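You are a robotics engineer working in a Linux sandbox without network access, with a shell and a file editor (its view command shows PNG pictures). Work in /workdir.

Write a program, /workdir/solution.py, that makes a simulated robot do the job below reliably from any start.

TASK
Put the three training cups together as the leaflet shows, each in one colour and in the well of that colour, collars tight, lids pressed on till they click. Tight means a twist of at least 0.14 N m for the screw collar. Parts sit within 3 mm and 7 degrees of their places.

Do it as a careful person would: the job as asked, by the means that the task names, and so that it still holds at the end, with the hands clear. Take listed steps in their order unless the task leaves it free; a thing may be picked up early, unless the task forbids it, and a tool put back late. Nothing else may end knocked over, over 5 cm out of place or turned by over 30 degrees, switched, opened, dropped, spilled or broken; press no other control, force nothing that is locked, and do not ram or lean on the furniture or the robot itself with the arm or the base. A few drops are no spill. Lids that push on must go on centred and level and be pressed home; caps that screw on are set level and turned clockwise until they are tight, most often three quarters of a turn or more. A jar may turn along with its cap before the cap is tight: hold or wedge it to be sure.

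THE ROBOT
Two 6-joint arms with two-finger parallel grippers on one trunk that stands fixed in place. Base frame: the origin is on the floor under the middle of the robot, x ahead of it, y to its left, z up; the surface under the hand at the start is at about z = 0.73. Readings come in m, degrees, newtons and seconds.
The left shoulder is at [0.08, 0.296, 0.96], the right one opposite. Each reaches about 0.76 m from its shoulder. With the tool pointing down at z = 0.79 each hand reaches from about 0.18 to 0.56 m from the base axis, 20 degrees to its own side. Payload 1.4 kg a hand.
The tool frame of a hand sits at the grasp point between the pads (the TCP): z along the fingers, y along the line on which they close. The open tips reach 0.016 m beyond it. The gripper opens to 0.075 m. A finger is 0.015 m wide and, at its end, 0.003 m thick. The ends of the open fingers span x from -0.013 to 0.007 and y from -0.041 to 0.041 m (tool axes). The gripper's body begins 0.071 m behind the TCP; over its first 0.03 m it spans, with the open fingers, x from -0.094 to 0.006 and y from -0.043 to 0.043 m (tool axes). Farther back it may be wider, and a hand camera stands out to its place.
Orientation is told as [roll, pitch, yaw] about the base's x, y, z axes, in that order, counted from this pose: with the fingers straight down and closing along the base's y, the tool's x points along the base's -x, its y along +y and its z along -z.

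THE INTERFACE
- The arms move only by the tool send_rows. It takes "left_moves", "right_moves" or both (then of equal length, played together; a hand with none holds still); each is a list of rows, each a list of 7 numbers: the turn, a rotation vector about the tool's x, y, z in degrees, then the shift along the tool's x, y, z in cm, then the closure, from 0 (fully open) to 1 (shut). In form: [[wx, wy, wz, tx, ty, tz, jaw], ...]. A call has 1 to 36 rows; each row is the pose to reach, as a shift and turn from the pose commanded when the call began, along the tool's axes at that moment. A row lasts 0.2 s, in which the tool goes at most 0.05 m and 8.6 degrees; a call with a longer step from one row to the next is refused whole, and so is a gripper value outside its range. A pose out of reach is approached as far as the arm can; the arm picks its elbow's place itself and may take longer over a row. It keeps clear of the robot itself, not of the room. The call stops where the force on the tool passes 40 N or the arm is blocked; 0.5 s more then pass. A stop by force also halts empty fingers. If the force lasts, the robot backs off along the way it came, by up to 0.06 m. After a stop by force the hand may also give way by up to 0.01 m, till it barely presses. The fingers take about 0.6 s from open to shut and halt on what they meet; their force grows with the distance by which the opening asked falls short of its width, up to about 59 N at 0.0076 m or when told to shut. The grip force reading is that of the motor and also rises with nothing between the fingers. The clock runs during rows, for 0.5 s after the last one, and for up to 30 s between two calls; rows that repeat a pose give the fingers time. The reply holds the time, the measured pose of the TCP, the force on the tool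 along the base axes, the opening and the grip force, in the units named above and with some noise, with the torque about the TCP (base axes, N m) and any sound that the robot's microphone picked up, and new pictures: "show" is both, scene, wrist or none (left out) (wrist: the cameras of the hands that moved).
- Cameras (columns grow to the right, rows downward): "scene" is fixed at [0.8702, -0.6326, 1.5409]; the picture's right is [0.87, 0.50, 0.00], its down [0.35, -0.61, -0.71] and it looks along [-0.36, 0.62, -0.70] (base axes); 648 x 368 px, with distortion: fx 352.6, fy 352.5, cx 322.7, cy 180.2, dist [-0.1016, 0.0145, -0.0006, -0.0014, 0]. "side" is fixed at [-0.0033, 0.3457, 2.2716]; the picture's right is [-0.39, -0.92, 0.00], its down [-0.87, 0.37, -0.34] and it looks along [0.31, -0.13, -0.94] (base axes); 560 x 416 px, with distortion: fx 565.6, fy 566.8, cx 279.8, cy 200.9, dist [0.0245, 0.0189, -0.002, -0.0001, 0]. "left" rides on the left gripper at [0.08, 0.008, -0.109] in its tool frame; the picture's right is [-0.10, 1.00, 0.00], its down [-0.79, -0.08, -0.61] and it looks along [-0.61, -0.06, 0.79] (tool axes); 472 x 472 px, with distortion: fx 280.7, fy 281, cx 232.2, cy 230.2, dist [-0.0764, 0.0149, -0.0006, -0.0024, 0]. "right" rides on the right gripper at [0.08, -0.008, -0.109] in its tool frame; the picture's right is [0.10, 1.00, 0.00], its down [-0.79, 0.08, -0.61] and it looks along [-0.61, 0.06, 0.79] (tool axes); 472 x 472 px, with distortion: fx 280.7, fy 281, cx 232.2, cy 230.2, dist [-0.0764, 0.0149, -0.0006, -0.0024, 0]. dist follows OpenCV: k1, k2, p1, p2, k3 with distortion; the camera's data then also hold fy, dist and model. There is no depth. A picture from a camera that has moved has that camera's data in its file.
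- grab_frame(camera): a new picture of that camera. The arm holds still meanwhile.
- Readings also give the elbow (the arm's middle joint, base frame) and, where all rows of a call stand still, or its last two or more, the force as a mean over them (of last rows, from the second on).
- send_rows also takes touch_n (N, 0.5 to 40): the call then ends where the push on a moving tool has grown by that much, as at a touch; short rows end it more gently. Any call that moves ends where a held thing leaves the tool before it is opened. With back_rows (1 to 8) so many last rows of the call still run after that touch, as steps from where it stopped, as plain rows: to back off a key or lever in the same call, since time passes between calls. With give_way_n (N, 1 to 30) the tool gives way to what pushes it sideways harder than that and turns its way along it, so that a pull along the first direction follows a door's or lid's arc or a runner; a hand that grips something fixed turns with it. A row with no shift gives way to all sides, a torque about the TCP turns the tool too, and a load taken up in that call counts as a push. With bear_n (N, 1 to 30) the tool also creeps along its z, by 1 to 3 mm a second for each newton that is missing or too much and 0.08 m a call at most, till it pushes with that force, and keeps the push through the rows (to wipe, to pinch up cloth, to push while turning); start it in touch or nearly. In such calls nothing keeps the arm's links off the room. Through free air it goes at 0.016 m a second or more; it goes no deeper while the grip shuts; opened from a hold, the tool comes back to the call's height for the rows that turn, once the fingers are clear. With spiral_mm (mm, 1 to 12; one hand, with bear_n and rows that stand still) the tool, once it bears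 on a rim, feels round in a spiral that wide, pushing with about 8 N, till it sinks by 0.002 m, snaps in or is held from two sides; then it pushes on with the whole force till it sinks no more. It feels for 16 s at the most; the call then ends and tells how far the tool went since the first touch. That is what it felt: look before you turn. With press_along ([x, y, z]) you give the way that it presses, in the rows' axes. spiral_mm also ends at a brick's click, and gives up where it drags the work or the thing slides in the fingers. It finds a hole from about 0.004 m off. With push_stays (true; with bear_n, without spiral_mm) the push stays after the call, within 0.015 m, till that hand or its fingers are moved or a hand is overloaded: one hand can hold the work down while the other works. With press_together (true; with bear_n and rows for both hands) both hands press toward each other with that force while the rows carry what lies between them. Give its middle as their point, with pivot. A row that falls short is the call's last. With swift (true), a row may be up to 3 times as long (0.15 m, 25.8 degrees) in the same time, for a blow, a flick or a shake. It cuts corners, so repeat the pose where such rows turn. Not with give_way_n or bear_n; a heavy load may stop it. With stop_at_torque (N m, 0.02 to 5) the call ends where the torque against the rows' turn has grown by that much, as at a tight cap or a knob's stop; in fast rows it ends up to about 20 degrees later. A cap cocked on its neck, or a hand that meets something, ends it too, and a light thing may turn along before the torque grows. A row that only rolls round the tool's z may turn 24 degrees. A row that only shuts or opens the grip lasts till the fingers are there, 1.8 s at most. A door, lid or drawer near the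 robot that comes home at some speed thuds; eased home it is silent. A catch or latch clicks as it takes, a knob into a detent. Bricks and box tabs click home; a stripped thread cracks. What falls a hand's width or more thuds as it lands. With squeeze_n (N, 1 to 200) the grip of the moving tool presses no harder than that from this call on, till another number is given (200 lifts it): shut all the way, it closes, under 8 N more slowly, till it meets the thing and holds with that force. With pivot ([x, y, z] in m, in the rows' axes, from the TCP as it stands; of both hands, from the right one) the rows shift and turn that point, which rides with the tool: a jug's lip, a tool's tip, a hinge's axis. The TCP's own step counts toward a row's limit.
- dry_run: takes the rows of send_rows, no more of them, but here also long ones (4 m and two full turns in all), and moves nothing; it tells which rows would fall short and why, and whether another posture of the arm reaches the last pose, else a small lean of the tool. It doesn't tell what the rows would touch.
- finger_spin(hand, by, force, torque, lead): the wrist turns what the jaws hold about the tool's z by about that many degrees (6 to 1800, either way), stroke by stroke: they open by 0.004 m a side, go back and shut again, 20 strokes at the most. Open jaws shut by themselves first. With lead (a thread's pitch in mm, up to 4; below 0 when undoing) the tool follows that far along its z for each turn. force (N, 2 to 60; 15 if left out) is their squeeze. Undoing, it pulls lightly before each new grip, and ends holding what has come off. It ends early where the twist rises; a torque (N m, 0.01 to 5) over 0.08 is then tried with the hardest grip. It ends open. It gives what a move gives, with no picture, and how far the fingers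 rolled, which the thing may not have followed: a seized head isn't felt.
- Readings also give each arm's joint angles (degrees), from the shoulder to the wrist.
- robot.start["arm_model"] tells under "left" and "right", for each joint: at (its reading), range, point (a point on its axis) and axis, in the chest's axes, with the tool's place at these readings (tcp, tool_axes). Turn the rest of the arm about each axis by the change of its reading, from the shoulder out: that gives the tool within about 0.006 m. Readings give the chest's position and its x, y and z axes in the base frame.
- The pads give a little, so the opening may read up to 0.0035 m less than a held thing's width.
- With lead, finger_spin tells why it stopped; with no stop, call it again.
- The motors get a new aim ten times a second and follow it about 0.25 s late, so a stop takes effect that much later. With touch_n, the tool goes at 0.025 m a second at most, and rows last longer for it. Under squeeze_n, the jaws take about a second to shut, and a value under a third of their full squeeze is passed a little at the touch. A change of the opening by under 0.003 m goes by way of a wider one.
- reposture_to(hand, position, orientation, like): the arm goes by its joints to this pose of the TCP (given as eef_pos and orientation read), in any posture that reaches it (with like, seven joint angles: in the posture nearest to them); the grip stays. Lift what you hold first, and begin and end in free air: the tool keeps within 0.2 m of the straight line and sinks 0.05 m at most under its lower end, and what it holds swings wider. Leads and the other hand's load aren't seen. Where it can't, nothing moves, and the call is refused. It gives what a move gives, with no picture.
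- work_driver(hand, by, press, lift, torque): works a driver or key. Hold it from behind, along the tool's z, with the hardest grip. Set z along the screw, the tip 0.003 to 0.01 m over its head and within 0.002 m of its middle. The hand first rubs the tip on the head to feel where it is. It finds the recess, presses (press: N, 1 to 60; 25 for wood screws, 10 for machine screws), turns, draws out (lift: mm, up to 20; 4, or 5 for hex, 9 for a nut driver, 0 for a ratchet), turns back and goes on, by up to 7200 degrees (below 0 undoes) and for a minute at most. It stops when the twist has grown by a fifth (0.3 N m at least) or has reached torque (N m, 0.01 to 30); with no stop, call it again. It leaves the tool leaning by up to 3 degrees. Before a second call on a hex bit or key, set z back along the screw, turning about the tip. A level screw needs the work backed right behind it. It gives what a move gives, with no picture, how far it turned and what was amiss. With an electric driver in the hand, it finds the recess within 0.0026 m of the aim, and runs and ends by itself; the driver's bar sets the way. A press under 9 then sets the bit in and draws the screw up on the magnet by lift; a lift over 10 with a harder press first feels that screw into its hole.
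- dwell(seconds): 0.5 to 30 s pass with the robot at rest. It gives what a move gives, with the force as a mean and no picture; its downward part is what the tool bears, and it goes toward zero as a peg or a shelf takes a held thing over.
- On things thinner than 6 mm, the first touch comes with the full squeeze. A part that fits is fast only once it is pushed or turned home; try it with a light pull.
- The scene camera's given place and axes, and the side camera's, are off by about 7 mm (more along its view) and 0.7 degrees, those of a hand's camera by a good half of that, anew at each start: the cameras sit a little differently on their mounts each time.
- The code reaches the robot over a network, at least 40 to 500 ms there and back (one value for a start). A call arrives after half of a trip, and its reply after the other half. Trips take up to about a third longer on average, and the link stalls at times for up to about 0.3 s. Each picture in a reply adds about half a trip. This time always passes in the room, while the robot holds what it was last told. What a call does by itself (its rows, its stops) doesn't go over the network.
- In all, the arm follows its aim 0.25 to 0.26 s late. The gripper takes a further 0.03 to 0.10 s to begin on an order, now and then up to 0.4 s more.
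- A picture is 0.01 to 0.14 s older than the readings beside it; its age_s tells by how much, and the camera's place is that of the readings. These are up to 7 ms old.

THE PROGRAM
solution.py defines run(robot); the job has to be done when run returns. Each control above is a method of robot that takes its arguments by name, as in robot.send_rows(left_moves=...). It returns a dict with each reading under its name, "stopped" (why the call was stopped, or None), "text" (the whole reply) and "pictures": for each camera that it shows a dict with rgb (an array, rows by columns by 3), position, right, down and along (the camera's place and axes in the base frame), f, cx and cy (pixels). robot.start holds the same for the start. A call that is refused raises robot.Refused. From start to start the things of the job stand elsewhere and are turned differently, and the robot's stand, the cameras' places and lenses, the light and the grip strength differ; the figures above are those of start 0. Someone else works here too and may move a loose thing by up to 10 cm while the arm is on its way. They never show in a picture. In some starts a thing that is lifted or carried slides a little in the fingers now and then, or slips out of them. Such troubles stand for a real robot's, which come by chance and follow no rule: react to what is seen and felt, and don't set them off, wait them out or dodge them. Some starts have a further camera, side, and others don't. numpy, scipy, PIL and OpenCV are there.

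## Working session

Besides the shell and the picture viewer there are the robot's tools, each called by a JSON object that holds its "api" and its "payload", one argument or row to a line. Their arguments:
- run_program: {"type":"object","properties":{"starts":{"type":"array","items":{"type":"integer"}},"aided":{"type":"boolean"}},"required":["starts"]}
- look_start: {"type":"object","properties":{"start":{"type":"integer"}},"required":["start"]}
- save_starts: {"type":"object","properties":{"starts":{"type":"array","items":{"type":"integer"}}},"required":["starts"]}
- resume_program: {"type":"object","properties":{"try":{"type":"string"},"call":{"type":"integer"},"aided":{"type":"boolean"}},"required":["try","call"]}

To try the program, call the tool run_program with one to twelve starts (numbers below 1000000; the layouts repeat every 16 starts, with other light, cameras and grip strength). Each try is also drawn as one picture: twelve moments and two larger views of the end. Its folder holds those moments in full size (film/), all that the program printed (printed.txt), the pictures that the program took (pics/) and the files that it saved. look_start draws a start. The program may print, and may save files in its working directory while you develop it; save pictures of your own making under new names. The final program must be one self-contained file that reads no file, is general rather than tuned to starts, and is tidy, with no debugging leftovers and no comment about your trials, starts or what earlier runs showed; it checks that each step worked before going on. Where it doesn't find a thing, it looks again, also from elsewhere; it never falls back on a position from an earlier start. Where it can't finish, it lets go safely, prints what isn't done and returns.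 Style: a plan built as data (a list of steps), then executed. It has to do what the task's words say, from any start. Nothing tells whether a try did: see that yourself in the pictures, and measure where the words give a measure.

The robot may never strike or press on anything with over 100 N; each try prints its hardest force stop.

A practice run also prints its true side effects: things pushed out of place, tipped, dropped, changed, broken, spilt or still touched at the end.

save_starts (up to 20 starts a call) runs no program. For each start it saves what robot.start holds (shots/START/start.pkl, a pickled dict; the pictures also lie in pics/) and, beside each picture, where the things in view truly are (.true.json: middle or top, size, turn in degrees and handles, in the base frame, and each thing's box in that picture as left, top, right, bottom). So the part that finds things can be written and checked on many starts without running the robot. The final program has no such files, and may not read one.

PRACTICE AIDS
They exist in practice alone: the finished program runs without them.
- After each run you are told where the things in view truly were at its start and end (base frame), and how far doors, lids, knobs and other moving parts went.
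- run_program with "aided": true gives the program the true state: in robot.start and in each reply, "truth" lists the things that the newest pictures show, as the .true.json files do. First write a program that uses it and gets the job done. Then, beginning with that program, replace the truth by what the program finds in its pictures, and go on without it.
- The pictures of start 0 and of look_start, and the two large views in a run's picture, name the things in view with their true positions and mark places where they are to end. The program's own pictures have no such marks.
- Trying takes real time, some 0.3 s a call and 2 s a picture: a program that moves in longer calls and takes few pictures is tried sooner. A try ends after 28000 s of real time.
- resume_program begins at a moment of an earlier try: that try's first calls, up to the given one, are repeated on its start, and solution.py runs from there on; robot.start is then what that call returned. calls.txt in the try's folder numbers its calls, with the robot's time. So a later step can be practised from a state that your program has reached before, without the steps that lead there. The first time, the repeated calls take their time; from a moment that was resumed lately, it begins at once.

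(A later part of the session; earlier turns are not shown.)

```bash
cd /workdir; cat src/p3_vision.py
```

```text
# ---------------------------------------------------------------- pictures

# A finger's outline as the hand camera sees it (tool axes; y counts from the pad).
FINGER = np.array([(6, 23.7, -50), (5.8, 7.6, -10.7), (6.2, 2.5, 16), (5.5, 0, 16),
                   (-6.5, 0, 16), (-35.7, 0, -25), (-70, 0, -50)]) * MM
GRIPPER_BODY_ROW = 0.71
EDGE_NOISE = 0.6
BOARD_CHROMA = np.array([0.11, -0.19, 5.1])
GLARE = 243

Outline = namedtuple("Outline", "pose points tangents outwards silhouette colours")
Edges = namedtuple("Edges", "points rays normals weights silhouette counted")
Match = namedtuple("Match", "pose quality count information pull middle")


def soft_step(x):
    return 1 / (1 + np.exp(-np.clip(x, -30, 30)))


def sample(image, places):
    places = places.astype(np.float32)
    return cv2.remap(image, places[..., 0], places[..., 1], cv2.INTER_LINEAR, borderMode=cv2.BORDER_REPLICATE)


def finger_outline(opening, sign):
    return (FINGER + (0, opening / 2, 0)) * (1, sign, 1)


def peak_offsets(strength, score, steps):
    """For each row: the sub-pixel place of its best scoring peak, and that peak's column."""
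    rows, best = np.arange(len(score)), score.argmax(1)
    before, top, after = (strength[rows, best + k] for k in range(3))
    bend = np.minimum(before - 2 * top + after, -1e-6)
    return steps[best] + 0.5 * np.clip(0.5 * (before - after) / bend, -0.5, 0.5), best


def bounding(member, silhouette):
    """How well each place along profiles of a colour's strength does as an edge of a part in that colour."""
    inner, outer = member[:, :-8], member[:, 8:]
    border = np.clip(6 * (inner - outer), 0, 1) * soft_step((inner + 0.15) / 0.03)
    return np.where(silhouette[:, None], border, soft_step(np.maximum(inner, outer) / 0.03))


class View:
    """One picture of a hand camera, with the readings that belong to it."""

    def __init__(self, reply, side):
        picture = reply["pictures"][side]
        self.side, self.reading = side, tool_reading(reply, side)
        self.opening = reply[side + "_gripper_width"]
        self.rgb = np.asarray(picture["rgb"], np.float32)
        self.height, self.width = self.rgb.shape[:2]
        self.focal = picture["f"]
        self.matrix = np.array([[self.focal, 0, picture["cx"]],
                                [0, picture.get("fy", self.focal), picture["cy"]], [0, 0, 1]])
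        self.distortion = np.array(picture.get("dist", np.zeros(5)), float)
        u, _, v = np.linalg.svd(np.c_[picture["right"], picture["down"], picture["along"]])
        self.stated_mount = inverse(self.reading) @ frame(u @ v, picture["position"])
        self.tool = self.camera = self.hidden = self.colours = self.shine = None
        red, green, blue = cv2.split(np.log(cv2.GaussianBlur(self.rgb, (0, 0), 0.6) + 12))
        self.chroma = cv2.merge([red - green, blue - green, np.minimum(np.minimum(red, green), blue)])

    def classify(self, board_chroma):
        """How teal, yellow, pink and white each pixel is, and how much bleached by light; above zero means it is."""
        red, blue, paleness = cv2.split(self.chroma + np.float32(BOARD_CHROMA - board_chroma))
        self.shine = paleness - np.float32(BOARD_CHROMA[2] + 0.2)
        pink = red + 0.9 * blue
        self.colours = cv2.merge([np.minimum(-pink, 0.15 - red) - 0.27, -blue - 1.25 * np.maximum(red, 0) - 0.22,
                                  pink - 0.25, 2 * (0.085 - cv2.magnitude(red - 0.045, blue + 0.055))])

    def mask(self, colour):
        mask = (self.colours[..., colour] > 0) & (self.hidden == 0)
        if colour == WHITE:
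            mask &= (self.rgb[..., 1] > 45) & (self.rgb[..., 0] < GLARE)
            mask = cv2.morphologyEx(mask.astype(np.uint8), cv2.MORPH_OPEN, np.ones((4, 4), np.uint8)) > 0
        return mask

    def pixels(self, points):
        """Pixel places of points in the camera's frame."""
        depth = np.maximum(points[:, 2], MM)
        x, y = np.clip(points[:, 0] / depth, -1.6, 1.6), np.clip(points[:, 1] / depth, -1.6, 1.6)
        k1, k2, p1, p2, k3 = self.distortion
        square = x * x + y * y
        gain = 1 + square * (k1 + square * (k2 + square * k3))
        bent = np.stack([x * gain + 2 * p1 * x * y + p2 * (square + 2 * x * x),
                         y * gain + 2 * p2 * x * y + p1 * (square + 2 * y * y)], 1)
        return bent * np.diag(self.matrix)[:2] + self.matrix[:2, 2]

    def project(self, points):
        return self.pixels(carry(inverse(self.camera), points))

    def rays(self, pixels):
        """Points at depth 1 (x and y only) behind the pixels."""
        flat = np.asarray(pixels, float).reshape(-1, 1, 2)
        return cv2.undistortPointsIter(flat, self.matrix, self.distortion, None, None, (3, 12, 1e-6)).reshape(-1, 2)

    def on_level(self, pixel, level):
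        """Where the pixel's ray meets a level; far away if it never does."""
        ray = self.camera[:3, :3] @ np.r_[self.rays(pixel)[0], 1]
        return self.camera[:3, 3] + ray * (level - self.camera[2, 3]) / min(ray[2], -0.01)

    def hide_gripper(self, mount):
        self.hidden = np.zeros((self.height, self.width), np.uint8)
        self.hidden[int(GRIPPER_BODY_ROW * self.height):] = 1
        for sign in (1, -1):
            corners = self.pixels(carry(inverse(mount), finger_outline(self.opening, sign)))
            cv2.fillPoly(self.hidden, [np.round(corners).astype(np.int32)], 1)
        self.hidden = cv2.dilate(self.hidden, np.ones((5, 5), np.uint8))

    def shows(self, points):
        """Which points, in the camera's frame, lie in the picture and clear of the gripper."""
        pixels = self.pixels(points)
        shown = (points[:, 2] > 0.03) & (pixels > 3).all(1) & (pixels < (self.width - 4, self.height - 4)).all(1)
        shown[shown] = self.hidden[pixels[shown, 1].astype(int), pixels[shown, 0].astype(int)] == 0
        return shown

    def profiles(self, image, pixels, normals, steps):
        """Values of the image across each edge, averaged a little along it."""
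        places = pixels[:, None] + steps[:, None] * normals[:, None]
        aside = (normals[:, ::-1] * (1, -1))[:, None]
        return (sample(image, places) + sample(image, places + aside) + sample(image, places - aside)) / 3

    def lines(self, pixels, normals):
        """Edge lines through the pixels, undistorted: their rays and their normals in pixels."""
        rays = self.rays(pixels)
        run = unit(self.rays(pixels + normals[:, ::-1] * (1, -1)) - rays)
        return rays, run[:, ::-1] * (-self.focal, self.focal)

    def outline(self, shape, colour, pose, others):
        """The part of the shape's outline that nothing hides."""
        local = inverse(self.camera) @ pose
        eye = inverse(local)[:3, 3]
        outline = shape.outline(eye, colour)
        shown = self.shows(carry(local, outline[0]))
        point, tangent, normal, silhouette, tint = (column[shown] for column in outline)
        sight = unit(eye - point)
        out = unit(cross(tangent, sight))
        out *= np.sign((out * normal).sum(1))[:, None]
        seen = ~blocks(shape, point + 0.5 * MM * (out + sight) + 0.3 * MM * normal, sight)
        for other, other_colour, other_pose in others:
            into = inverse(other_pose) @ pose
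            back = sight @ into[:3, :3].T
            for margin in (-MM, MM):
                seen[seen] = ~blocks(other, carry(into, (point + margin * out)[seen]), back[seen], np.linalg.norm(eye))
            if other_colour == colour:
                edge = seen & silhouette
                silhouette[edge] = ~blocks(other, carry(into, (point + MM * out)[edge]), -back[edge])
        if colour is not None:
            edge = seen & silhouette
            silhouette[edge] = ~blocks(shape, (point + 1.2 * MM * out)[edge], -sight[edge])
        return Outline(pose, *(column[seen] for column in (point, tangent, out, silhouette, tint)))

    def edges(self, outline, pose, reach):
        """Picture edges within `reach` pixels of the outline, put at the pose."""
        _, point, tangent, out, silhouette, tint = outline
        if len(point) < 12:
            return None
        local = inverse(self.camera) @ pose
        pixels = self.pixels(carry(local, point))
        normals = unit(self.pixels(carry(local, point + 0.1 * MM * tangent)) - pixels)[:, ::-1] * (1, -1)
        normals *= np.sign((normals * (self.pixels(carry(local, point + 0.1 * MM * out)) - pixels)).sum(1))[:, None]
        steps = np.arange(-reach - 2, reach + 2.01, 0.5)
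        colours = self.profiles(self.rgb, pixels, normals, steps)
        change = colours[:, 2:] - colours[:, :-2]
        change = np.linalg.norm(change - 0.45 * change.mean(2, keepdims=True), axis=2)
        strength = change[:, 2:-2] / 2 + (change[:, 1:-3] + change[:, 3:-1]) / 4
        rows = np.arange(len(point))
        places = pixels[:, None] + steps[:, None] * normals[:, None]
        member = sample(self.colours, places)[rows, :, tint]
        if tint[0] == WHITE:
            inner, outer = member[:, :-8], member[:, 8:]
            fitting = np.where(silhouette[:, None], np.clip(0.45 + 4 * (inner - outer), 0.05, 1), 0.7)
            fitting *= soft_step((inner + 0.55) / 0.08)
        else:
            fitting = np.maximum(bounding(member, silhouette), 0.6 * bounding(sample(self.shine, places), silhouette))
            fitting[tint < 0] = 1
        middle = strength[:, 1:-1]
        fitting *= (middle >= strength[:, :-2]) & (middle > strength[:, 2:])
        steps = steps[4:-4]
        places, best = peak_offsets(strength, np.sqrt(middle) * fitting * np.exp(-0.5 * (steps / reach) ** 2), steps)
        top = middle[rows, best] ** 2
        weights = np.minimum(1.5 * fitting[rows, best], 1) * top / (top + 20)
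        rays, normals = self.lines(pixels + places[:, None] * normals, normals)
        return Edges(point, rays, normals, weights, silhouette, np.where(silhouette, 1.0, 0.3))


def misfit(edges, pose, camera):
    """Pixel distances of the outline from its edges, and their slopes for a nudge of the pose."""
    arms = edges.points @ pose[:3, :3].T
    seen = carry(inverse(camera), arms + pose[:3, 3])
    rays = seen[:, :2] / seen[:, 2:]
    slope = np.c_[edges.normals, -(rays * edges.normals).sum(1)] / seen[:, 2:] @ camera[:3, :3].T
    return ((rays - edges.rays) * edges.normals).sum(1), np.c_[slope, cross(arms, slope)]


def align(find_edges, pose, doubt, camera, reaches):
    """Move a pose, within its covariance `doubt`, until its outline lies on the picture's edges."""
    start, prior = pose, np.linalg.inv(doubt)
    for reach in reaches:
        edges = find_edges(pose, reach)
        if edges is None:
            return None
        for stage in range(4):
            error, slope = misfit(edges, pose, camera)
            width = 0.4 + reach / (2 + stage)
            weights = edges.weights * edges.counted / (EDGE_NOISE * (1 + (error / width) ** 2)) ** 2
            information, pull = slope.T @ (slope * weights[:, None]), -slope.T @ (weights * error)
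            step = np.linalg.solve(information + prior, pull - prior @ offset(pose, start))
            pose, error, pull = nudge(pose, step), error + slope @ step, pull - information @ step
    found = edges.weights * np.exp(-0.5 * (error / 0.9) ** 2)
    return Match(pose, found @ edges.counted / edges.counted.sum(), edges.counted.sum(), information, pull,
                 carry(pose, edges.points).mean(0))


def match_shape(view, shape, colour, pose, doubt, others, reaches):
    """Fit a shape to the picture; `others` are (shape, colour, pose) of what may hide it."""
    def sight(other, other_pose):
        ray = carry(other_pose, other.centre[None])[0] - view.camera[:3, 3]
        return unit(ray), math.asin(min(1.0, other.radius / np.linalg.norm(ray)))

    ray, size = sight(shape, pose)
    near = []
    for other in others:
        other_ray, other_size = sight(other[0], other[2])
        if ray @ other_ray > math.cos(size + other_size):
            near.append(other)
    outline = view.outline(shape, colour, pose, near)

    def find_edges(at, reach):
        nonlocal outline
        step = offset(at, outline.pose)
        if np.linalg.norm(step[:3]) > 4 * MM or np.linalg.norm(step[3:]) > 3 * DEG:
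            outline = view.outline(shape, colour, at, near)
        return view.edges(outline, at, reach)

    return align(find_edges, pose, doubt, view.camera, reaches)


def find_mount(view):
    """The camera's true seat on its hand, from the outline of the fingers."""
    brightness = view.rgb.mean(2)
    points, tangents, signs = [], [], []
    for sign in (1, -1):
        corners = finger_outline(view.opening, sign)[:-1]
        for a, b in zip(corners, corners[1:]):
            for point in along(a, b, 2.5 * MM):
                points.append(point)
                tangents.append(unit(b - a))
                signs.append(sign)
    points, tangents, signs = np.array(points), np.array(tangents), np.array(signs)

    def find_edges(tool, reach):
        pixels = view.pixels(carry(tool, points))
        normals = unit(view.pixels(carry(tool, points + 0.1 * MM * tangents)) - pixels)[:, ::-1] * (-1, 1)
        normals *= signs[:, None]
        steps = np.arange(-reach - 1, reach + 1.01, 0.5)
        values = view.profiles(brightness, pixels, normals, steps)
        rise = values[:, 2:] - values[:, :-2]
        middle, steps = rise[:, 1:-1], steps[2:-2]
        score = middle / (values[:, 2:-2] + 10) * (middle >= rise[:, 2:]) * (middle >= rise[:, :-2])
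        places, best = peak_offsets(rise, score * np.exp(-0.5 * (steps / reach) ** 2), steps)
        top = np.maximum(middle[np.arange(len(best)), best], 0) ** 2
        rays, normals = view.lines(pixels + places[:, None] * normals, normals)
        return Edges(points, rays, normals, top / (top + 36), signs > 0, np.ones(len(points)))

    tool = inverse(view.stated_mount)
    about = lever(tool[:3, 3])
    doubt = about @ spread(3 * MM, 4 * MM, 0.25 * DEG, 0.25 * DEG) @ about.T
    match = align(find_edges, tool, doubt, np.eye(4), (20, 16, 12, 8, 6, 4, 3, 3))
    return inverse(match.pose), match.quality


def steady_mount(views):
    """The camera's seat as the clearer of several pictures have it."""
    found = sorted(map(find_mount, views), key=lambda entry: -entry[1])
    mounts = [mount for mount, quality in found if quality > 0.75 * found[0][1]]
    return nudge(mounts[0], np.median([offset(mount, mounts[0]) for mount in mounts], 0))


def stamp(view, shape, pose, corner, size, scale):
    """The shape's silhouette on a grid of `size` cells of `scale` pixels that begins at `corner`."""
    cells = np.clip((view.project(carry(pose, shape.cloud)) - corner) / scale + 0.5, 0, size - 1).astype(int)
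    image = np.zeros((size, size), np.float32)
    image[cells[:, 1], cells[:, 0]] = 1
    image = cv2.morphologyEx(image, cv2.MORPH_CLOSE, np.ones((3, 3), np.uint8))
    return image * cv2.blur(image, (3, 3)) ** 1.5


def blobs(mask, least):
    """Middles and areas of the mask's patches, largest first."""
    joined = cv2.dilate(mask.astype(np.uint8), np.ones((3, 3), np.uint8))
    _, _, stats, middles = cv2.connectedComponentsWithStats(joined)
    areas = stats[:, cv2.CC_STAT_AREA]
    return [(middles[i], areas[i]) for i in np.argsort(-areas) if i > 0 and areas[i] >= least]


def likely_poses(view, pixel, mask, unknown, kinds, support):
    """(overlap, kind, pose) for each way a part may lie on the patch at `pixel`, at the support's height."""
    size, slack = 64, 11
    middle = view.on_level(pixel, support + 0.025)
    scale = 2.8 * MM * view.focal / carry(inverse(view.camera), middle[None])[0, 2]
    corner = pixel - scale * size / 2
    ticks = np.roll(np.arange(size), slack) * scale
    places = np.stack(np.meshgrid(ticks + corner[0], ticks + corner[1]), -1).astype(np.float32)
    patch = cv2.remap(mask.astype(np.float32), places, None, cv2.INTER_LINEAR)
    known = np.maximum(patch, 1 - cv2.remap(unknown.astype(np.float32), places, None, cv2.INTER_LINEAR, borderValue=1))
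    patch, known = fft.rfft2(patch), fft.rfft2(known)
    guesses = []
    for kind in kinds:
        shape = SHAPES[kind]
        for tilt, count, span, usual in LIES[kind]:
            pose = resting(kind, tilt * DEG, 0, support)
            level = carry(pose, shape.centre[None])[0, 2]
            poses = [spin(heading) @ pose for heading in np.arange(count) * span * DEG / count]
            place = shift(*view.on_level(pixel, level)[:2])
            stamps = np.array([stamp(view, shape, place @ pose, corner, size, scale) for pose in poses])
            halos = np.array([cv2.dilate(np.sign(image), np.ones((9, 9), np.uint8)) for image in stamps])
            inner, outer = fft.rfft2(stamps).conj(), fft.rfft2(halos).conj()
            common, visible, around = (fft.irfft2(product)[:, :2 * slack + 1, :2 * slack + 1]
                                       for product in (patch * inner, known * inner, patch * outer))
            unseen = stamps.sum((1, 2), keepdims=True) - visible
            overlap = common / (visible + around - common + 0.25 * unseen + 5)
            for i in np.argsort(-overlap.max((1, 2)))[:2]:
                _, score, _, cell = cv2.minMaxLoc(overlap[i].copy())
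                place = view.on_level(pixel + (np.array(cell) - slack) * scale, level)
                guesses.append((score * (1 if usual else 0.85), kind, shift(*place[:2]) @ poses[i]))
    return guesses
```

```bash
cd /workdir; cat src/p4_world.py
```

```text
# ---------------------------------------------------------------- what is known of the world

FAINT_MATCH, FAIR_MATCH, GOOD_MATCH, SURE_MATCH = 0.33, 0.42, 0.55, 0.72
CLOSE_RANGE = 0.42

# The workplace, measured from where the holder stands at first.
BOARD_LOW, BOARD_HIGH = np.array([-0.06, -0.43]), np.array([0.22, 0.43])
BOARD_SAMPLES = np.array([(x, y, 0) for x in np.arange(-0.04, 0.2, 0.02) for y in np.arange(-0.4, 0.41, 0.02)])
PEG_PLACES = [(0.146, y) for y in (-0.09, 0.0, 0.09)]

# How a hand holds a part: its pose in the tool's frame, the axis it may swivel round, its width, its pose before.
Hold = namedtuple("Hold", "side grip swivel width taken_from")


@dataclass(eq=False)
class Part:
    kind: str
    colour: int
    index: int
    pose: np.ndarray = None
    last_pose: np.ndarray = None
    sightings: int = 0
    misses: int = 0
    trust: float = 0.0
    seen: Match = None
    fitted: bool = False
    studied: bool = False
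    rest_tilts: list = field(default_factory=list)
    failed_holds: list = field(default_factory=list)

    @property
    def shape(self):
        return SHAPES[self.kind]

    @property
    def middle(self):
        return carry(self.pose, self.shape.centre[None])[0]

    @property
    def slot(self):
        start = 2 * ERROR_COUNT + 6 * self.index
        return slice(start, start + 6)

    def __str__(self):
        return self.kind if self.colour in (None, WHITE) else f"{COLOUR_NAMES[self.colour]} {self.kind}"


class World:
    """Kalman filter over both arms' reading errors and the poses of all parts."""

    def __init__(self):
        self.holder = Part("holder", None, 0)
        self.parts = [self.holder]
        for kind in ASSEMBLY:
            for colour in CUP_COLOURS:
                self.parts.append(Part(kind, WHITE if kind == "spout" else colour, len(self.parts)))
        self.errors = {side: ERROR_MEAN.copy() for side in SIDES}
        self.error_slot = {side: slice(i * ERROR_COUNT, (i + 1) * ERROR_COUNT) for i, side in enumerate(SIDES)}
        self.mounts, self.last_reading = {}, {}
        self.workplace, self.surveyed = Part("board", None, len(self.parts)), False
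        self.board_chromas = {side: [] for side in SIDES}
        self.held = self.hold = self.grip = None
        self.downhill = UP
        self.doubt = np.diag(np.r_[ERROR_SIZE, ERROR_SIZE, np.ones(6 * len(self.parts) + 6)] ** 2)

    @property
    def board(self):
        return self.workplace.pose

    def true_pose(self, side, reading):
        return nudge(reading, error_basis(side, reading) @ self.errors[side])

    def reading_for(self, side, pose):
        """What the arm reads when its tool is truly at the pose."""
        reading = pose
        for _ in range(3):
            reading = nudge(pose, -error_basis(side, reading) @ self.errors[side])
        return reading

    def nominal(self, side, poses):
        """True tool poses as an arm without errors in its stand and its tool's seat would have them."""
        errors, base = self.errors[side], shift(*shoulder(side))
        return base @ inverse(nudge(base, errors[16:22])) @ poses @ inverse(nudge(np.eye(4), errors[:6]))

    def loose(self):
        """The parts whose place is known and that no hand holds."""
        return [part for part in self.parts if part.pose is not None and part is not self.held]

    def missing(self):
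        return [part for part in self.parts if part.pose is None]

    def lost(self):
        """The missing parts whose place was once known."""
        return [part for part in self.missing() if part.last_pose is not None]

    def ghosts(self):
        """(kind, pose) of what may still be there though it is lost: the holder, or a whole cup in its well."""
        ghosts = [("holder", part.last_pose) for part in self.lost() if part is self.holder]
        holder = self.holder.last_pose if ghosts else self.holder.pose
        for part in self.lost():
            if part.kind == "cup" and holder is not None:
                well = holder @ shift(*self.holder.shape.well(part.colour)) @ spin(math.pi / 2)
                ghosts += [("cup", well), ("ring", well @ shift(z=0.08)), ("lid", well @ shift(z=0.1))]
        return ghosts

    def pegs(self):
        return [] if self.board is None else [self.board @ shift(x, y) for x, y in PEG_PLACES]

    def well(self, colour):
        return self.holder.pose @ shift(*self.holder.shape.well(colour))

    def solids(self, *but):
        """(shape, colour, pose) of everything that can hide a part."""
        return ([(part.shape, part.colour, part.pose) for part in self.parts
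                 if part.pose is not None and part not in but]
                + [(SHAPES["peg"], -1, pose) for pose in self.pegs()])

    def in_work_area(self, point):
        x, y = point[:2] if self.board is None else (point - self.board[:3, 3])[:2] + (0.48, 0)
        return 0.18 < point[0] and x < 0.77 and -0.65 < y < 0.47

    def put(self, part, pose, doubt):
        """Forget what was known of the part and give it a new pose."""
        part.pose, part.misses, part.trust = pose, 0, 0.0
        self.doubt[part.slot, :] = self.doubt[:, part.slot] = 0
        self.doubt[part.slot, part.slot] = doubt

    def attach(self, part, base, pose, doubt):
        """Give the part a pose that is known relative to another part."""
        self.put(part, pose, doubt)
        link = lever(pose[:3, 3] - base.pose[:3, 3])
        self.doubt[part.slot, :] += link @ self.doubt[base.slot, :]
        self.doubt[:, part.slot] += self.doubt[:, base.slot] @ link.T

    def lose(self, part):
        if part.pose is not None:
            part.last_pose = part.pose
        part.pose, part.trust, part.fitted = None, 0.0, False
        if part is self.held:
            self.held = None

    def take(self, part, hold):
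        """From now on the part's state is its pose in the tool's frame."""
        self.held, self.hold, self.grip, part.fitted = part, hold, hold.grip, False
        self.put(part, part.pose, self.grip_doubt(1.2 * MM, 0.4 * MM))

    def grip_doubt(self, slide, play):
        """Covariance of a grip that may slide between the pads but hardly give across them."""
        doubt = np.diag([slide, play, slide, 50 * play, 45 * slide, 50 * play]) ** 2
        doubt[3:, 3:] += np.outer(self.hold.swivel, self.hold.swivel) * (60 * slide) ** 2
        about = lever(self.grip[:3, 3] - (0, 0, 7 * MM))
        return about @ doubt @ about.T

    def jostle(self, parts, doubt):
        """The parts may have been moved a little, all together."""
        links = np.zeros((len(self.doubt), 6))
        for part in parts:
            links[part.slot] = lever(part.pose[:3, 3] - parts[0].pose[:3, 3])
        self.doubt += links @ doubt @ links.T

    def correct(self, rows, surprise):
        """Kalman update with measurements of unit variance."""
        gain = np.linalg.solve(rows @ self.doubt @ rows.T + np.eye(len(rows)), rows @ self.doubt).T
        step = gain @ surprise
        self.doubt -= gain @ rows @ self.doubt
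        self.doubt = (self.doubt + self.doubt.T) / 2
        for side, slot in self.error_slot.items():
            self.errors[side] += step[slot]
        for part in self.loose() + [self.workplace] * (self.board is not None):
            part.pose = nudge(part.pose, step[part.slot])
        if self.held:
            self.grip = nudge(self.grip, step[self.held.slot])

    def aim(self, view):
        view.tool = self.true_pose(view.side, view.reading)
        view.camera = view.tool @ self.mounts[view.side]
        if self.held and self.hold.side == view.side:
            self.held.pose = view.tool @ self.grip

    def relative_rows(self, view, part):
        """How the state moves the part relative to the camera."""
        rows = np.zeros((6, len(self.doubt)))
        if part is self.held:
            rows[:, part.slot] = np.kron(np.eye(2), view.tool[:3, :3])
        else:
            rows[:, part.slot] = np.eye(6)
            arm = part.pose[:3, 3] - view.tool[:3, 3]
            rows[:, self.error_slot[view.side]] = -lever(arm) @ error_basis(view.side, view.reading)
        return rows

    def measurement(self, view, part, match):
        """A match as rows and surprises of unit variance, allowing for the outline's own errors."""
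        ray = match.middle - view.camera[:3, 3]
        depth, angle = (0.002, 0.15 * DEG) if part is self.holder else (0.006, 1.0 * DEG)
        floor = spread(0, 0, angle, angle)
        floor[:3, :3] = 0.0007 ** 2 * (ray @ ray) * np.eye(3) + depth ** 2 * np.outer(ray, ray)
        about = lever(match.pose[:3, 3] - match.middle)
        soften = np.eye(6) + match.information @ about @ floor @ about.T
        information, pull = np.linalg.solve(soften, match.information), np.linalg.solve(soften, match.pull)
        values, vectors = np.linalg.eigh((information + information.T) / 2)
        root, vectors = np.sqrt(values[values > 1]), vectors[:, values > 1].T
        surprise = root * (vectors @ offset(match.pose, part.pose)) + vectors @ pull / root
        return root[:, None] * vectors @ self.relative_rows(view, part), surprise

    def disagreement(self, rows, surprise):
        return surprise @ np.linalg.solve(rows @ self.doubt @ rows.T + np.eye(len(rows)), surprise)

    def telling(self, view, part, match):
        """Whether a match is good enough to overrule the estimate."""
        count, quality = (80, 0.68) if part.fitted else (60, GOOD_MATCH)
        close = np.linalg.norm(match.middle - view.camera[:3, 3]) < CLOSE_RANGE
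        return close and match.count > count and match.quality > quality

    def fuse(self, view, part, match):
        """Take a match in; if it disagrees with the estimate, the part has moved, but a fitted one stays level."""
        if part is self.held:
            if self.disagreement(*self.measurement(view, part, match)) > 25:
                self.put(part, part.pose, self.grip_doubt(4 * MM, 0.5 * MM))
        elif part.sightings and not self.telling(view, part, match):
            if self.disagreement(*self.measurement(view, part, match)) > 35:
                part.trust *= 0.9
                return
        elif part.fitted:
            if self.disagreement(*self.measurement(view, part, match)) > 35:
                self.jostle([part], spread(1.5 * MM, MM * (part.kind in ("collar", "lid")), 0, 15 * DEG))
                if self.disagreement(*self.measurement(view, part, match)) > 35:
                    part.misses += 1
                    return
        elif self.disagreement(*self.measurement(view, part, match)) > 60:
            self.put(part, *self.at_rest(part.kind, match.pose))
            if self.disagreement(*self.measurement(view, part, match)) > 60:
                self.put(part, match.pose, spread(0.03, 8 * MM, 12 * DEG, 20 * DEG))
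        self.correct(*self.measurement(view, part, match))
        self.aim(view)
        part.seen, part.misses, part.trust = match, 0, max(part.trust, match.quality)
        part.sightings += 1

    def ground(self, point, margin=0.0):
        """Height of what a thing at the point stands on; None in a well or near the board's edge."""
        if self.board is None:
            return None
        if self.holder.pose is not None and any(np.linalg.norm((point - self.well(colour)[:3, 3])[:2]) < 0.012
                                                for colour in CUP_COLOURS):
            return None
        place = carry(inverse(self.board), point[None])[0, :2]
        inside = min((place - BOARD_LOW).min(), (BOARD_HIGH - place).min())
        return None if abs(inside) < margin else BOARD_Z if inside > -0.01 else TABLE_Z

    def at_rest(self, kind, pose, lean=7 * DEG):
        """A rough pose made level unless the part may lean there by more than `lean`, and its covariance."""
        level = turn((0, 0, heading_of(pose)))
        if kind == "holder":
            return frame(level, (*pose[:2, 3], BOARD_Z)), spread(0.05, 0.2 * MM, 0.05 * DEG, 20 * DEG)
        ground = self.ground(pose[:3, 3], 0.035 * (tilt_of(pose) >= lean))
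        if kind != "ring" and ground and tilt_of(pose) < 25 * DEG and abs(pose[2, 3] - ground) < 0.02:
            return frame(level, (*pose[:2, 3], ground)), spread(0.03, 0.3 * MM, 0.3 * DEG, 20 * DEG)
        return pose, spread(0.03, 5 * MM, 12 * DEG, 20 * DEG)

    def wander(self, view):
        """The arm's remainder error fades with the way since its last picture."""
        step = offset(view.reading, self.last_reading.get(view.side, view.reading))
        self.last_reading[view.side] = view.reading
        keep = 0.9 * math.exp(-np.linalg.norm(step[:3]) / 0.15 - np.linalg.norm(step[3:]) / 0.7)
        end = self.error_slot[view.side].stop
        rest = slice(end - 6, end)
        self.errors[view.side][-6:] *= keep
        self.doubt[rest, :] *= keep
        self.doubt[:, rest] *= keep
        self.doubt[rest, rest] += np.diag(ERROR_SIZE[-6:] ** 2) * (1 - keep ** 2)

    def share_in_view(self, view, part):
        return view.shows(carry(inverse(view.camera) @ part.pose, part.shape.cloud[::7])).mean()

    def track(self, view, part):
        """Find a known part again near its expected place."""
        rows = self.relative_rows(view, part)
        doubt = rows @ self.doubt @ rows.T
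        distance = np.linalg.norm(part.middle - view.camera[:3, 3])
        blur = math.sqrt(np.trace(doubt[:3, :3]) / 3) * view.focal / distance
        others = self.solids(part)

        def fit(leeway, reaches):
            return match_shape(view, part.shape, part.colour, part.pose, doubt + leeway, others, reaches)

        match = fit(spread(MM, MM, DEG, 3 * DEG), [reach for reach in (24, 16, 10, 6) if reach < 4 * blur] + [4, 2])
        if match is None or match.count < 30:
            return
        for leeway, reaches in ((spread(0.5 * MM, 0.3 * MM, 0.3 * DEG, DEG), (3, 2)),
                                (spread(10 * MM, 4 * MM, 6 * DEG, 15 * DEG), (16, 10, 6, 4, 2))):
            if match.quality < SURE_MATCH and match.count > 45:
                other = fit(leeway, reaches)
                if other and other.count > 30 and other.quality > max(match.quality + 0.1, GOOD_MATCH + 0.1):
                    match = other
        if match.quality > GOOD_MATCH:
            self.fuse(view, part, match)
        elif distance < CLOSE_RANGE:
            part.trust = 0.0
            part.misses += match.quality < 0.4 and match.count > 45

    def follow(self, view, part):
        """Track a part, and give it up as lost when it keeps failing to show."""
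        self.track(view, part)
        if not part.fitted:
            if part.misses >= np.clip(part.sightings, 1, 2):
                self.lose(part)
        elif part.kind == "cup" and part.misses >= 4:
            stack = [other for other in self.loose()
                     if other.fitted and np.linalg.norm((other.pose - part.pose)[:2, 3]) < 0.02]
            for other in stack * all(other.kind != "collar" for other in stack):
                self.lose(other)

    def follow_grip(self, view):
        """Find the held part again: where it was, or else slid down some way between the pads."""
        part, axes, others = self.held, np.kron(np.eye(2), view.tool[:3, :3]), self.solids(self.held)
        least = 55 if part.kind == "ring" else 30

        def fit(grip, doubt, reaches):
            match = match_shape(view, part.shape, part.colour, view.tool @ grip, axes @ doubt @ axes.T, others, reaches)
            return match.quality if match and match.count > least else 0, grip, doubt, match

        self.doubt[part.slot, part.slot] += self.grip_doubt(0.3 * MM, 0)
        doubt = self.doubt[part.slot, part.slot] + spread(MM, MM, DEG, 3 * DEG)
        quality, _, _, match = fit(self.grip, doubt, (6, 4, 2))
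        before, self.downhill = self.downhill, unit(-view.tool[2, :3] * (1, 0, 1))
        if quality < SURE_MATCH + 0.05:
            ways = [self.downhill] + [before, unit(before + self.downhill)] * bool(before @ self.downhill < 0.95)
            slides = [*2.5 * MM * circle(6)[:, [0, 2, 1]],
                      *(way * length * MM for way in ways for length in range(3, 28, 3))]
            fits = [fit(shift(*slide) @ self.grip, self.grip_doubt(1.5 * MM, 0.4 * MM)
                        + 0.04 * np.pad(np.outer(slide, slide), (0, 3)), (6, 4, 3, 2)) for slide in slides]
            scores = [entry[0] - min(15 * np.linalg.norm(slide), 0.12) for entry, slide in zip(fits, slides)]
            if max(scores) > max(quality, FAIR_MATCH):
                quality, self.grip, doubt, match = fits[np.argmax(scores)]
                self.put(part, view.tool @ self.grip, doubt)
        if quality > (FAINT_MATCH if part.colour == WHITE else FAIR_MATCH):
            self.fuse(view, part, match)

    def find_heading(self, ring, view):
        """Take in a picture after the ring may have turned on its cup by any angle."""
        self.prepare(view)
        fits = [match_shape(view, ring.shape, ring.colour, ring.pose @ spin(angle * DEG), spread(MM, MM, DEG, 10 * DEG),
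                            self.solids(ring), (10, 6, 3, 2)) for angle in np.arange(0, 180, 7.5)]
        best = max(fits, key=lambda match: match.quality ** 3 * match.count if match else 0)
        if best:
            ring.pose = ring.pose @ spin(heading_of(best.pose) - heading_of(ring.pose))
        self.jostle([ring], spread(0, 0, 0, 10 * DEG))
        self.observe(view)

    def find_holder(self, view):
        """Two coloured well floors at the right distance give the holder's pose, if it is not where it was."""
        shape = self.holder.shape
        floors = [(colour, view.on_level(pixel, BOARD_Z + shape.FLOOR)) for colour in CUP_COLOURS
                  for pixel, _ in blobs(view.mask(colour), 120)[:6]]
        guesses = [] if self.holder.last_pose is None else [(self.holder.last_pose, SURE_MATCH, 40)]
        for first, a in floors:
            for second, b in floors:
                if second == first + 1 and abs(np.linalg.norm(a - b) / shape.PITCH - 1) < 0.2:
                    guesses.append((frame(turn((0, 0, math.atan2(b[0] - a[0], a[1] - b[1]))), (a + b) / 2)
                                    @ shift(*-(shape.well(first) + shape.well(second)) / 2), GOOD_MATCH, 100))
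        matches = []
        for pose, quality, count in guesses:
            match = match_shape(view, shape, None, pose, spread(0.02, 0.02, 4 * DEG, 6 * DEG), self.solids(),
                                (14, 10, 7, 5, 3, 2))
            if match and match.quality > quality and match.count > count:
                matches.append(match)
        if matches:
            best = max(matches, key=lambda match: match.quality)
            self.put(self.holder, *self.at_rest("holder", best.pose))
            self.correct(*self.measurement(view, self.holder, best))
            self.aim(view)
            self.track(view, self.holder)

    def silhouettes(self, view, solids):
        """Mask of the pixels that the solids cover."""
        mask = np.zeros((view.height, view.width), np.uint8)
        for shape, _, pose in solids:
            points = carry(inverse(view.camera) @ pose, shape.cloud)
            pixels = np.round(view.pixels(points[points[:, 2] > 0.03])).astype(np.int32)
            if len(pixels) > 3:
                cv2.fillConvexPoly(mask, cv2.convexHull(pixels), 1)
        return cv2.dilate(mask, np.ones((5, 5), np.uint8)) > 0

    def unsure(self, colour):
        """The parts of a colour that are missing or were never seen well where they are thought to be."""
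        return [part for part in self.parts if part.colour == colour and part is not self.held and not part.fitted
                and (part.pose is None or part.trust < SURE_MATCH or part.sightings < 2 and not part.seen)]

    def detect(self, view, colour):
        """Explain patches of one colour that no surely known part accounts for."""
        kinds = ("spout",) if colour == WHITE else ("cup", "ring", "collar", "lid")
        tried = []
        while self.unsure(colour) and len(tried) < 6:
            vague = self.unsure(colour)
            solids = self.solids(*vague)
            if self.holder.pose is not None and colour != WHITE:
                solids.append((SHAPES["floor"], colour, self.well(colour)))
            mask = view.mask(colour) & ~self.silhouettes(view, [solid for solid in solids if solid[1] == colour])
            fresh = []
            for pixel, area in blobs(mask, 80):
                place = view.on_level(pixel, BOARD_Z + 0.02)
                distance = np.linalg.norm(place - view.camera[:3, 3])
                if (self.in_work_area(place) and distance < 0.55 and area * (distance / view.focal / MM) ** 2 > 250
                        and all(np.linalg.norm(pixel - other) > 4 for other in tried)):
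                    fresh.append(pixel)
            if not fresh:
                return
            tried.append(fresh[0])
            unknown = self.silhouettes(view, [solid for solid in solids if solid[0] is not self.holder.shape])
            unknown |= (view.hidden > 0) | (view.rgb[..., 0] >= GLARE)
            fits = self.recall(view, colour, fresh[0], solids)
            for support in self.supports(view, fresh[0]):
                fits += self.explain(view, colour, likely_poses(view, fresh[0], mask, unknown, kinds, support), solids)
            if fits:
                self.adopt(view, vague, *max(fits, key=lambda fit: fit[0])[1:])

    def recall(self, view, colour, pixel, solids):
        """(evidence, kind, match) for each lost part that fits the patch at the pixel where it last was."""
        fits = []
        for part in self.lost():
            middle = carry(part.last_pose, part.shape.centre[None])[0]
            if part.colour == colour and np.linalg.norm(view.on_level(pixel, middle[2]) - middle) < 0.07:
                stack = [(other.shape, other.colour, other.last_pose) for other in self.lost()
                         if other is not part and np.linalg.norm((other.last_pose - part.last_pose)[:2, 3]) < 0.01]
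                fits += self.explain(view, colour, [(0.6, part.kind, part.last_pose)], solids + stack)
        return fits

    def supports(self, view, pixel):
        """Heights of what a part seen at the pixel may lie on: the table, the holder or a cup."""
        levels = {(TABLE_Z + BOARD_Z) / 2}
        for part in self.loose() * self.surveyed:
            if part is self.holder or part.fitted and part.kind in ("cup", "collar"):
                cloud = carry(part.pose, part.shape.cloud)
                top = round(cloud[:, 2].max(), 2)
                if np.linalg.norm((cloud - view.on_level(pixel, top + 0.015))[:, :2], axis=1).min() < 0.03:
                    levels.add(top)
        return levels

    def explain(self, view, colour, guesses, solids):
        """(evidence, kind, match) for each of the better guesses that fits the picture's edges."""
        fits, wanted = [], [part.kind for part in self.unsure(colour)]
        guesses = sorted(guesses, key=lambda guess: -guess[0])
        for overlap, kind, guess in guesses[:6]:
            if overlap <= max(0.3, 0.75 * guesses[0][0]):
                break
            level, leaning = self.at_rest(kind, guess), self.at_rest(kind, guess, lean=0)
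            for pose, doubt in [level] + [leaning] * (level[0] is not guess and leaning[0] is guess):
                match = match_shape(view, SHAPES[kind], colour, pose, doubt + spread(0, 3 * MM, DEG, 0),
                                    solids, (8, 6, 4, 3, 2))
                if match and match.count > 45 and match.quality > GOOD_MATCH + 0.05 and self.in_work_area(match.middle):
                    evidence = match.count ** 0.7 * (match.quality - 0.45) * overlap
                    fits.append((evidence * (1.4 if kind in wanted else 1), kind, match))
        return fits

    def adopt(self, view, vague, kind, match):
        """Give a new find to an unsure part of its kind, unless that part explains the picture as well."""
        middle = carry(match.pose, SHAPES[kind].centre[None])[0]
        gaps = {part: 0.15 if part.pose is None else np.linalg.norm(part.middle - middle) for part in vague}
        there = [part for part in vague if gaps[part] < 0.03]
        if any(part.seen and part.seen.quality > match.quality - 0.04 for part in there):
            return
        fitting = [part for part in vague if part.kind == kind and (part in there or not part.seen)]
        if fitting:
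            for part in there:
                self.lose(part)
            part = min(fitting, key=lambda part: gaps[part] + 0.2 * (part not in there and part.trust > 0))
            self.put(part, *self.at_rest(kind, match.pose))
            part.sightings = 0
            self.fuse(view, part, match)

    def balance(self, view):
        """Sort the picture's colours, with the pale board as the camera's colour reference."""
        chromas = self.board_chromas[view.side]
        if self.board is not None and self.held is None:
            points = carry(inverse(view.camera) @ self.board, BOARD_SAMPLES)
            pixels = view.pixels(points[view.shows(points)]).astype(int)
            found = view.chroma[pixels[:, 1], pixels[:, 0]]
            found = found[np.linalg.norm((found - BOARD_CHROMA)[:, :2], axis=1) < 0.15]
            if len(found) > 60:
                chromas.append(np.median(found, 0))
        view.classify(np.median(chromas, 0) if chromas else BOARD_CHROMA)

    def prepare(self, view):
        view.hide_gripper(self.mounts[view.side])
        self.aim(view)
        self.balance(view)

    def observe(self, view):
        """Take in one picture: follow the known parts and search it for the missing ones."""
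        self.wander(view)
        self.prepare(view)
        for part in self.parts:
            part.seen = None
        if self.held:
            self.follow_grip(view)
        if self.holder.pose is None:
            self.find_holder(view)
        elif self.share_in_view(view, self.holder) > 0.15:
            self.follow(view, self.holder)
        if self.holder.seen and not self.surveyed:
            self.attach(self.workplace, self.holder, self.holder.pose, np.zeros((6, 6)))
            self.balance(view)
        for part in sorted(self.loose(), key=lambda part: -part.sightings):
            if part is not self.holder and part.pose is not None and self.share_in_view(view, part) > 0.25:
                self.follow(view, part)
        for colour in (*CUP_COLOURS, WHITE):
            self.detect(view, colour)
```

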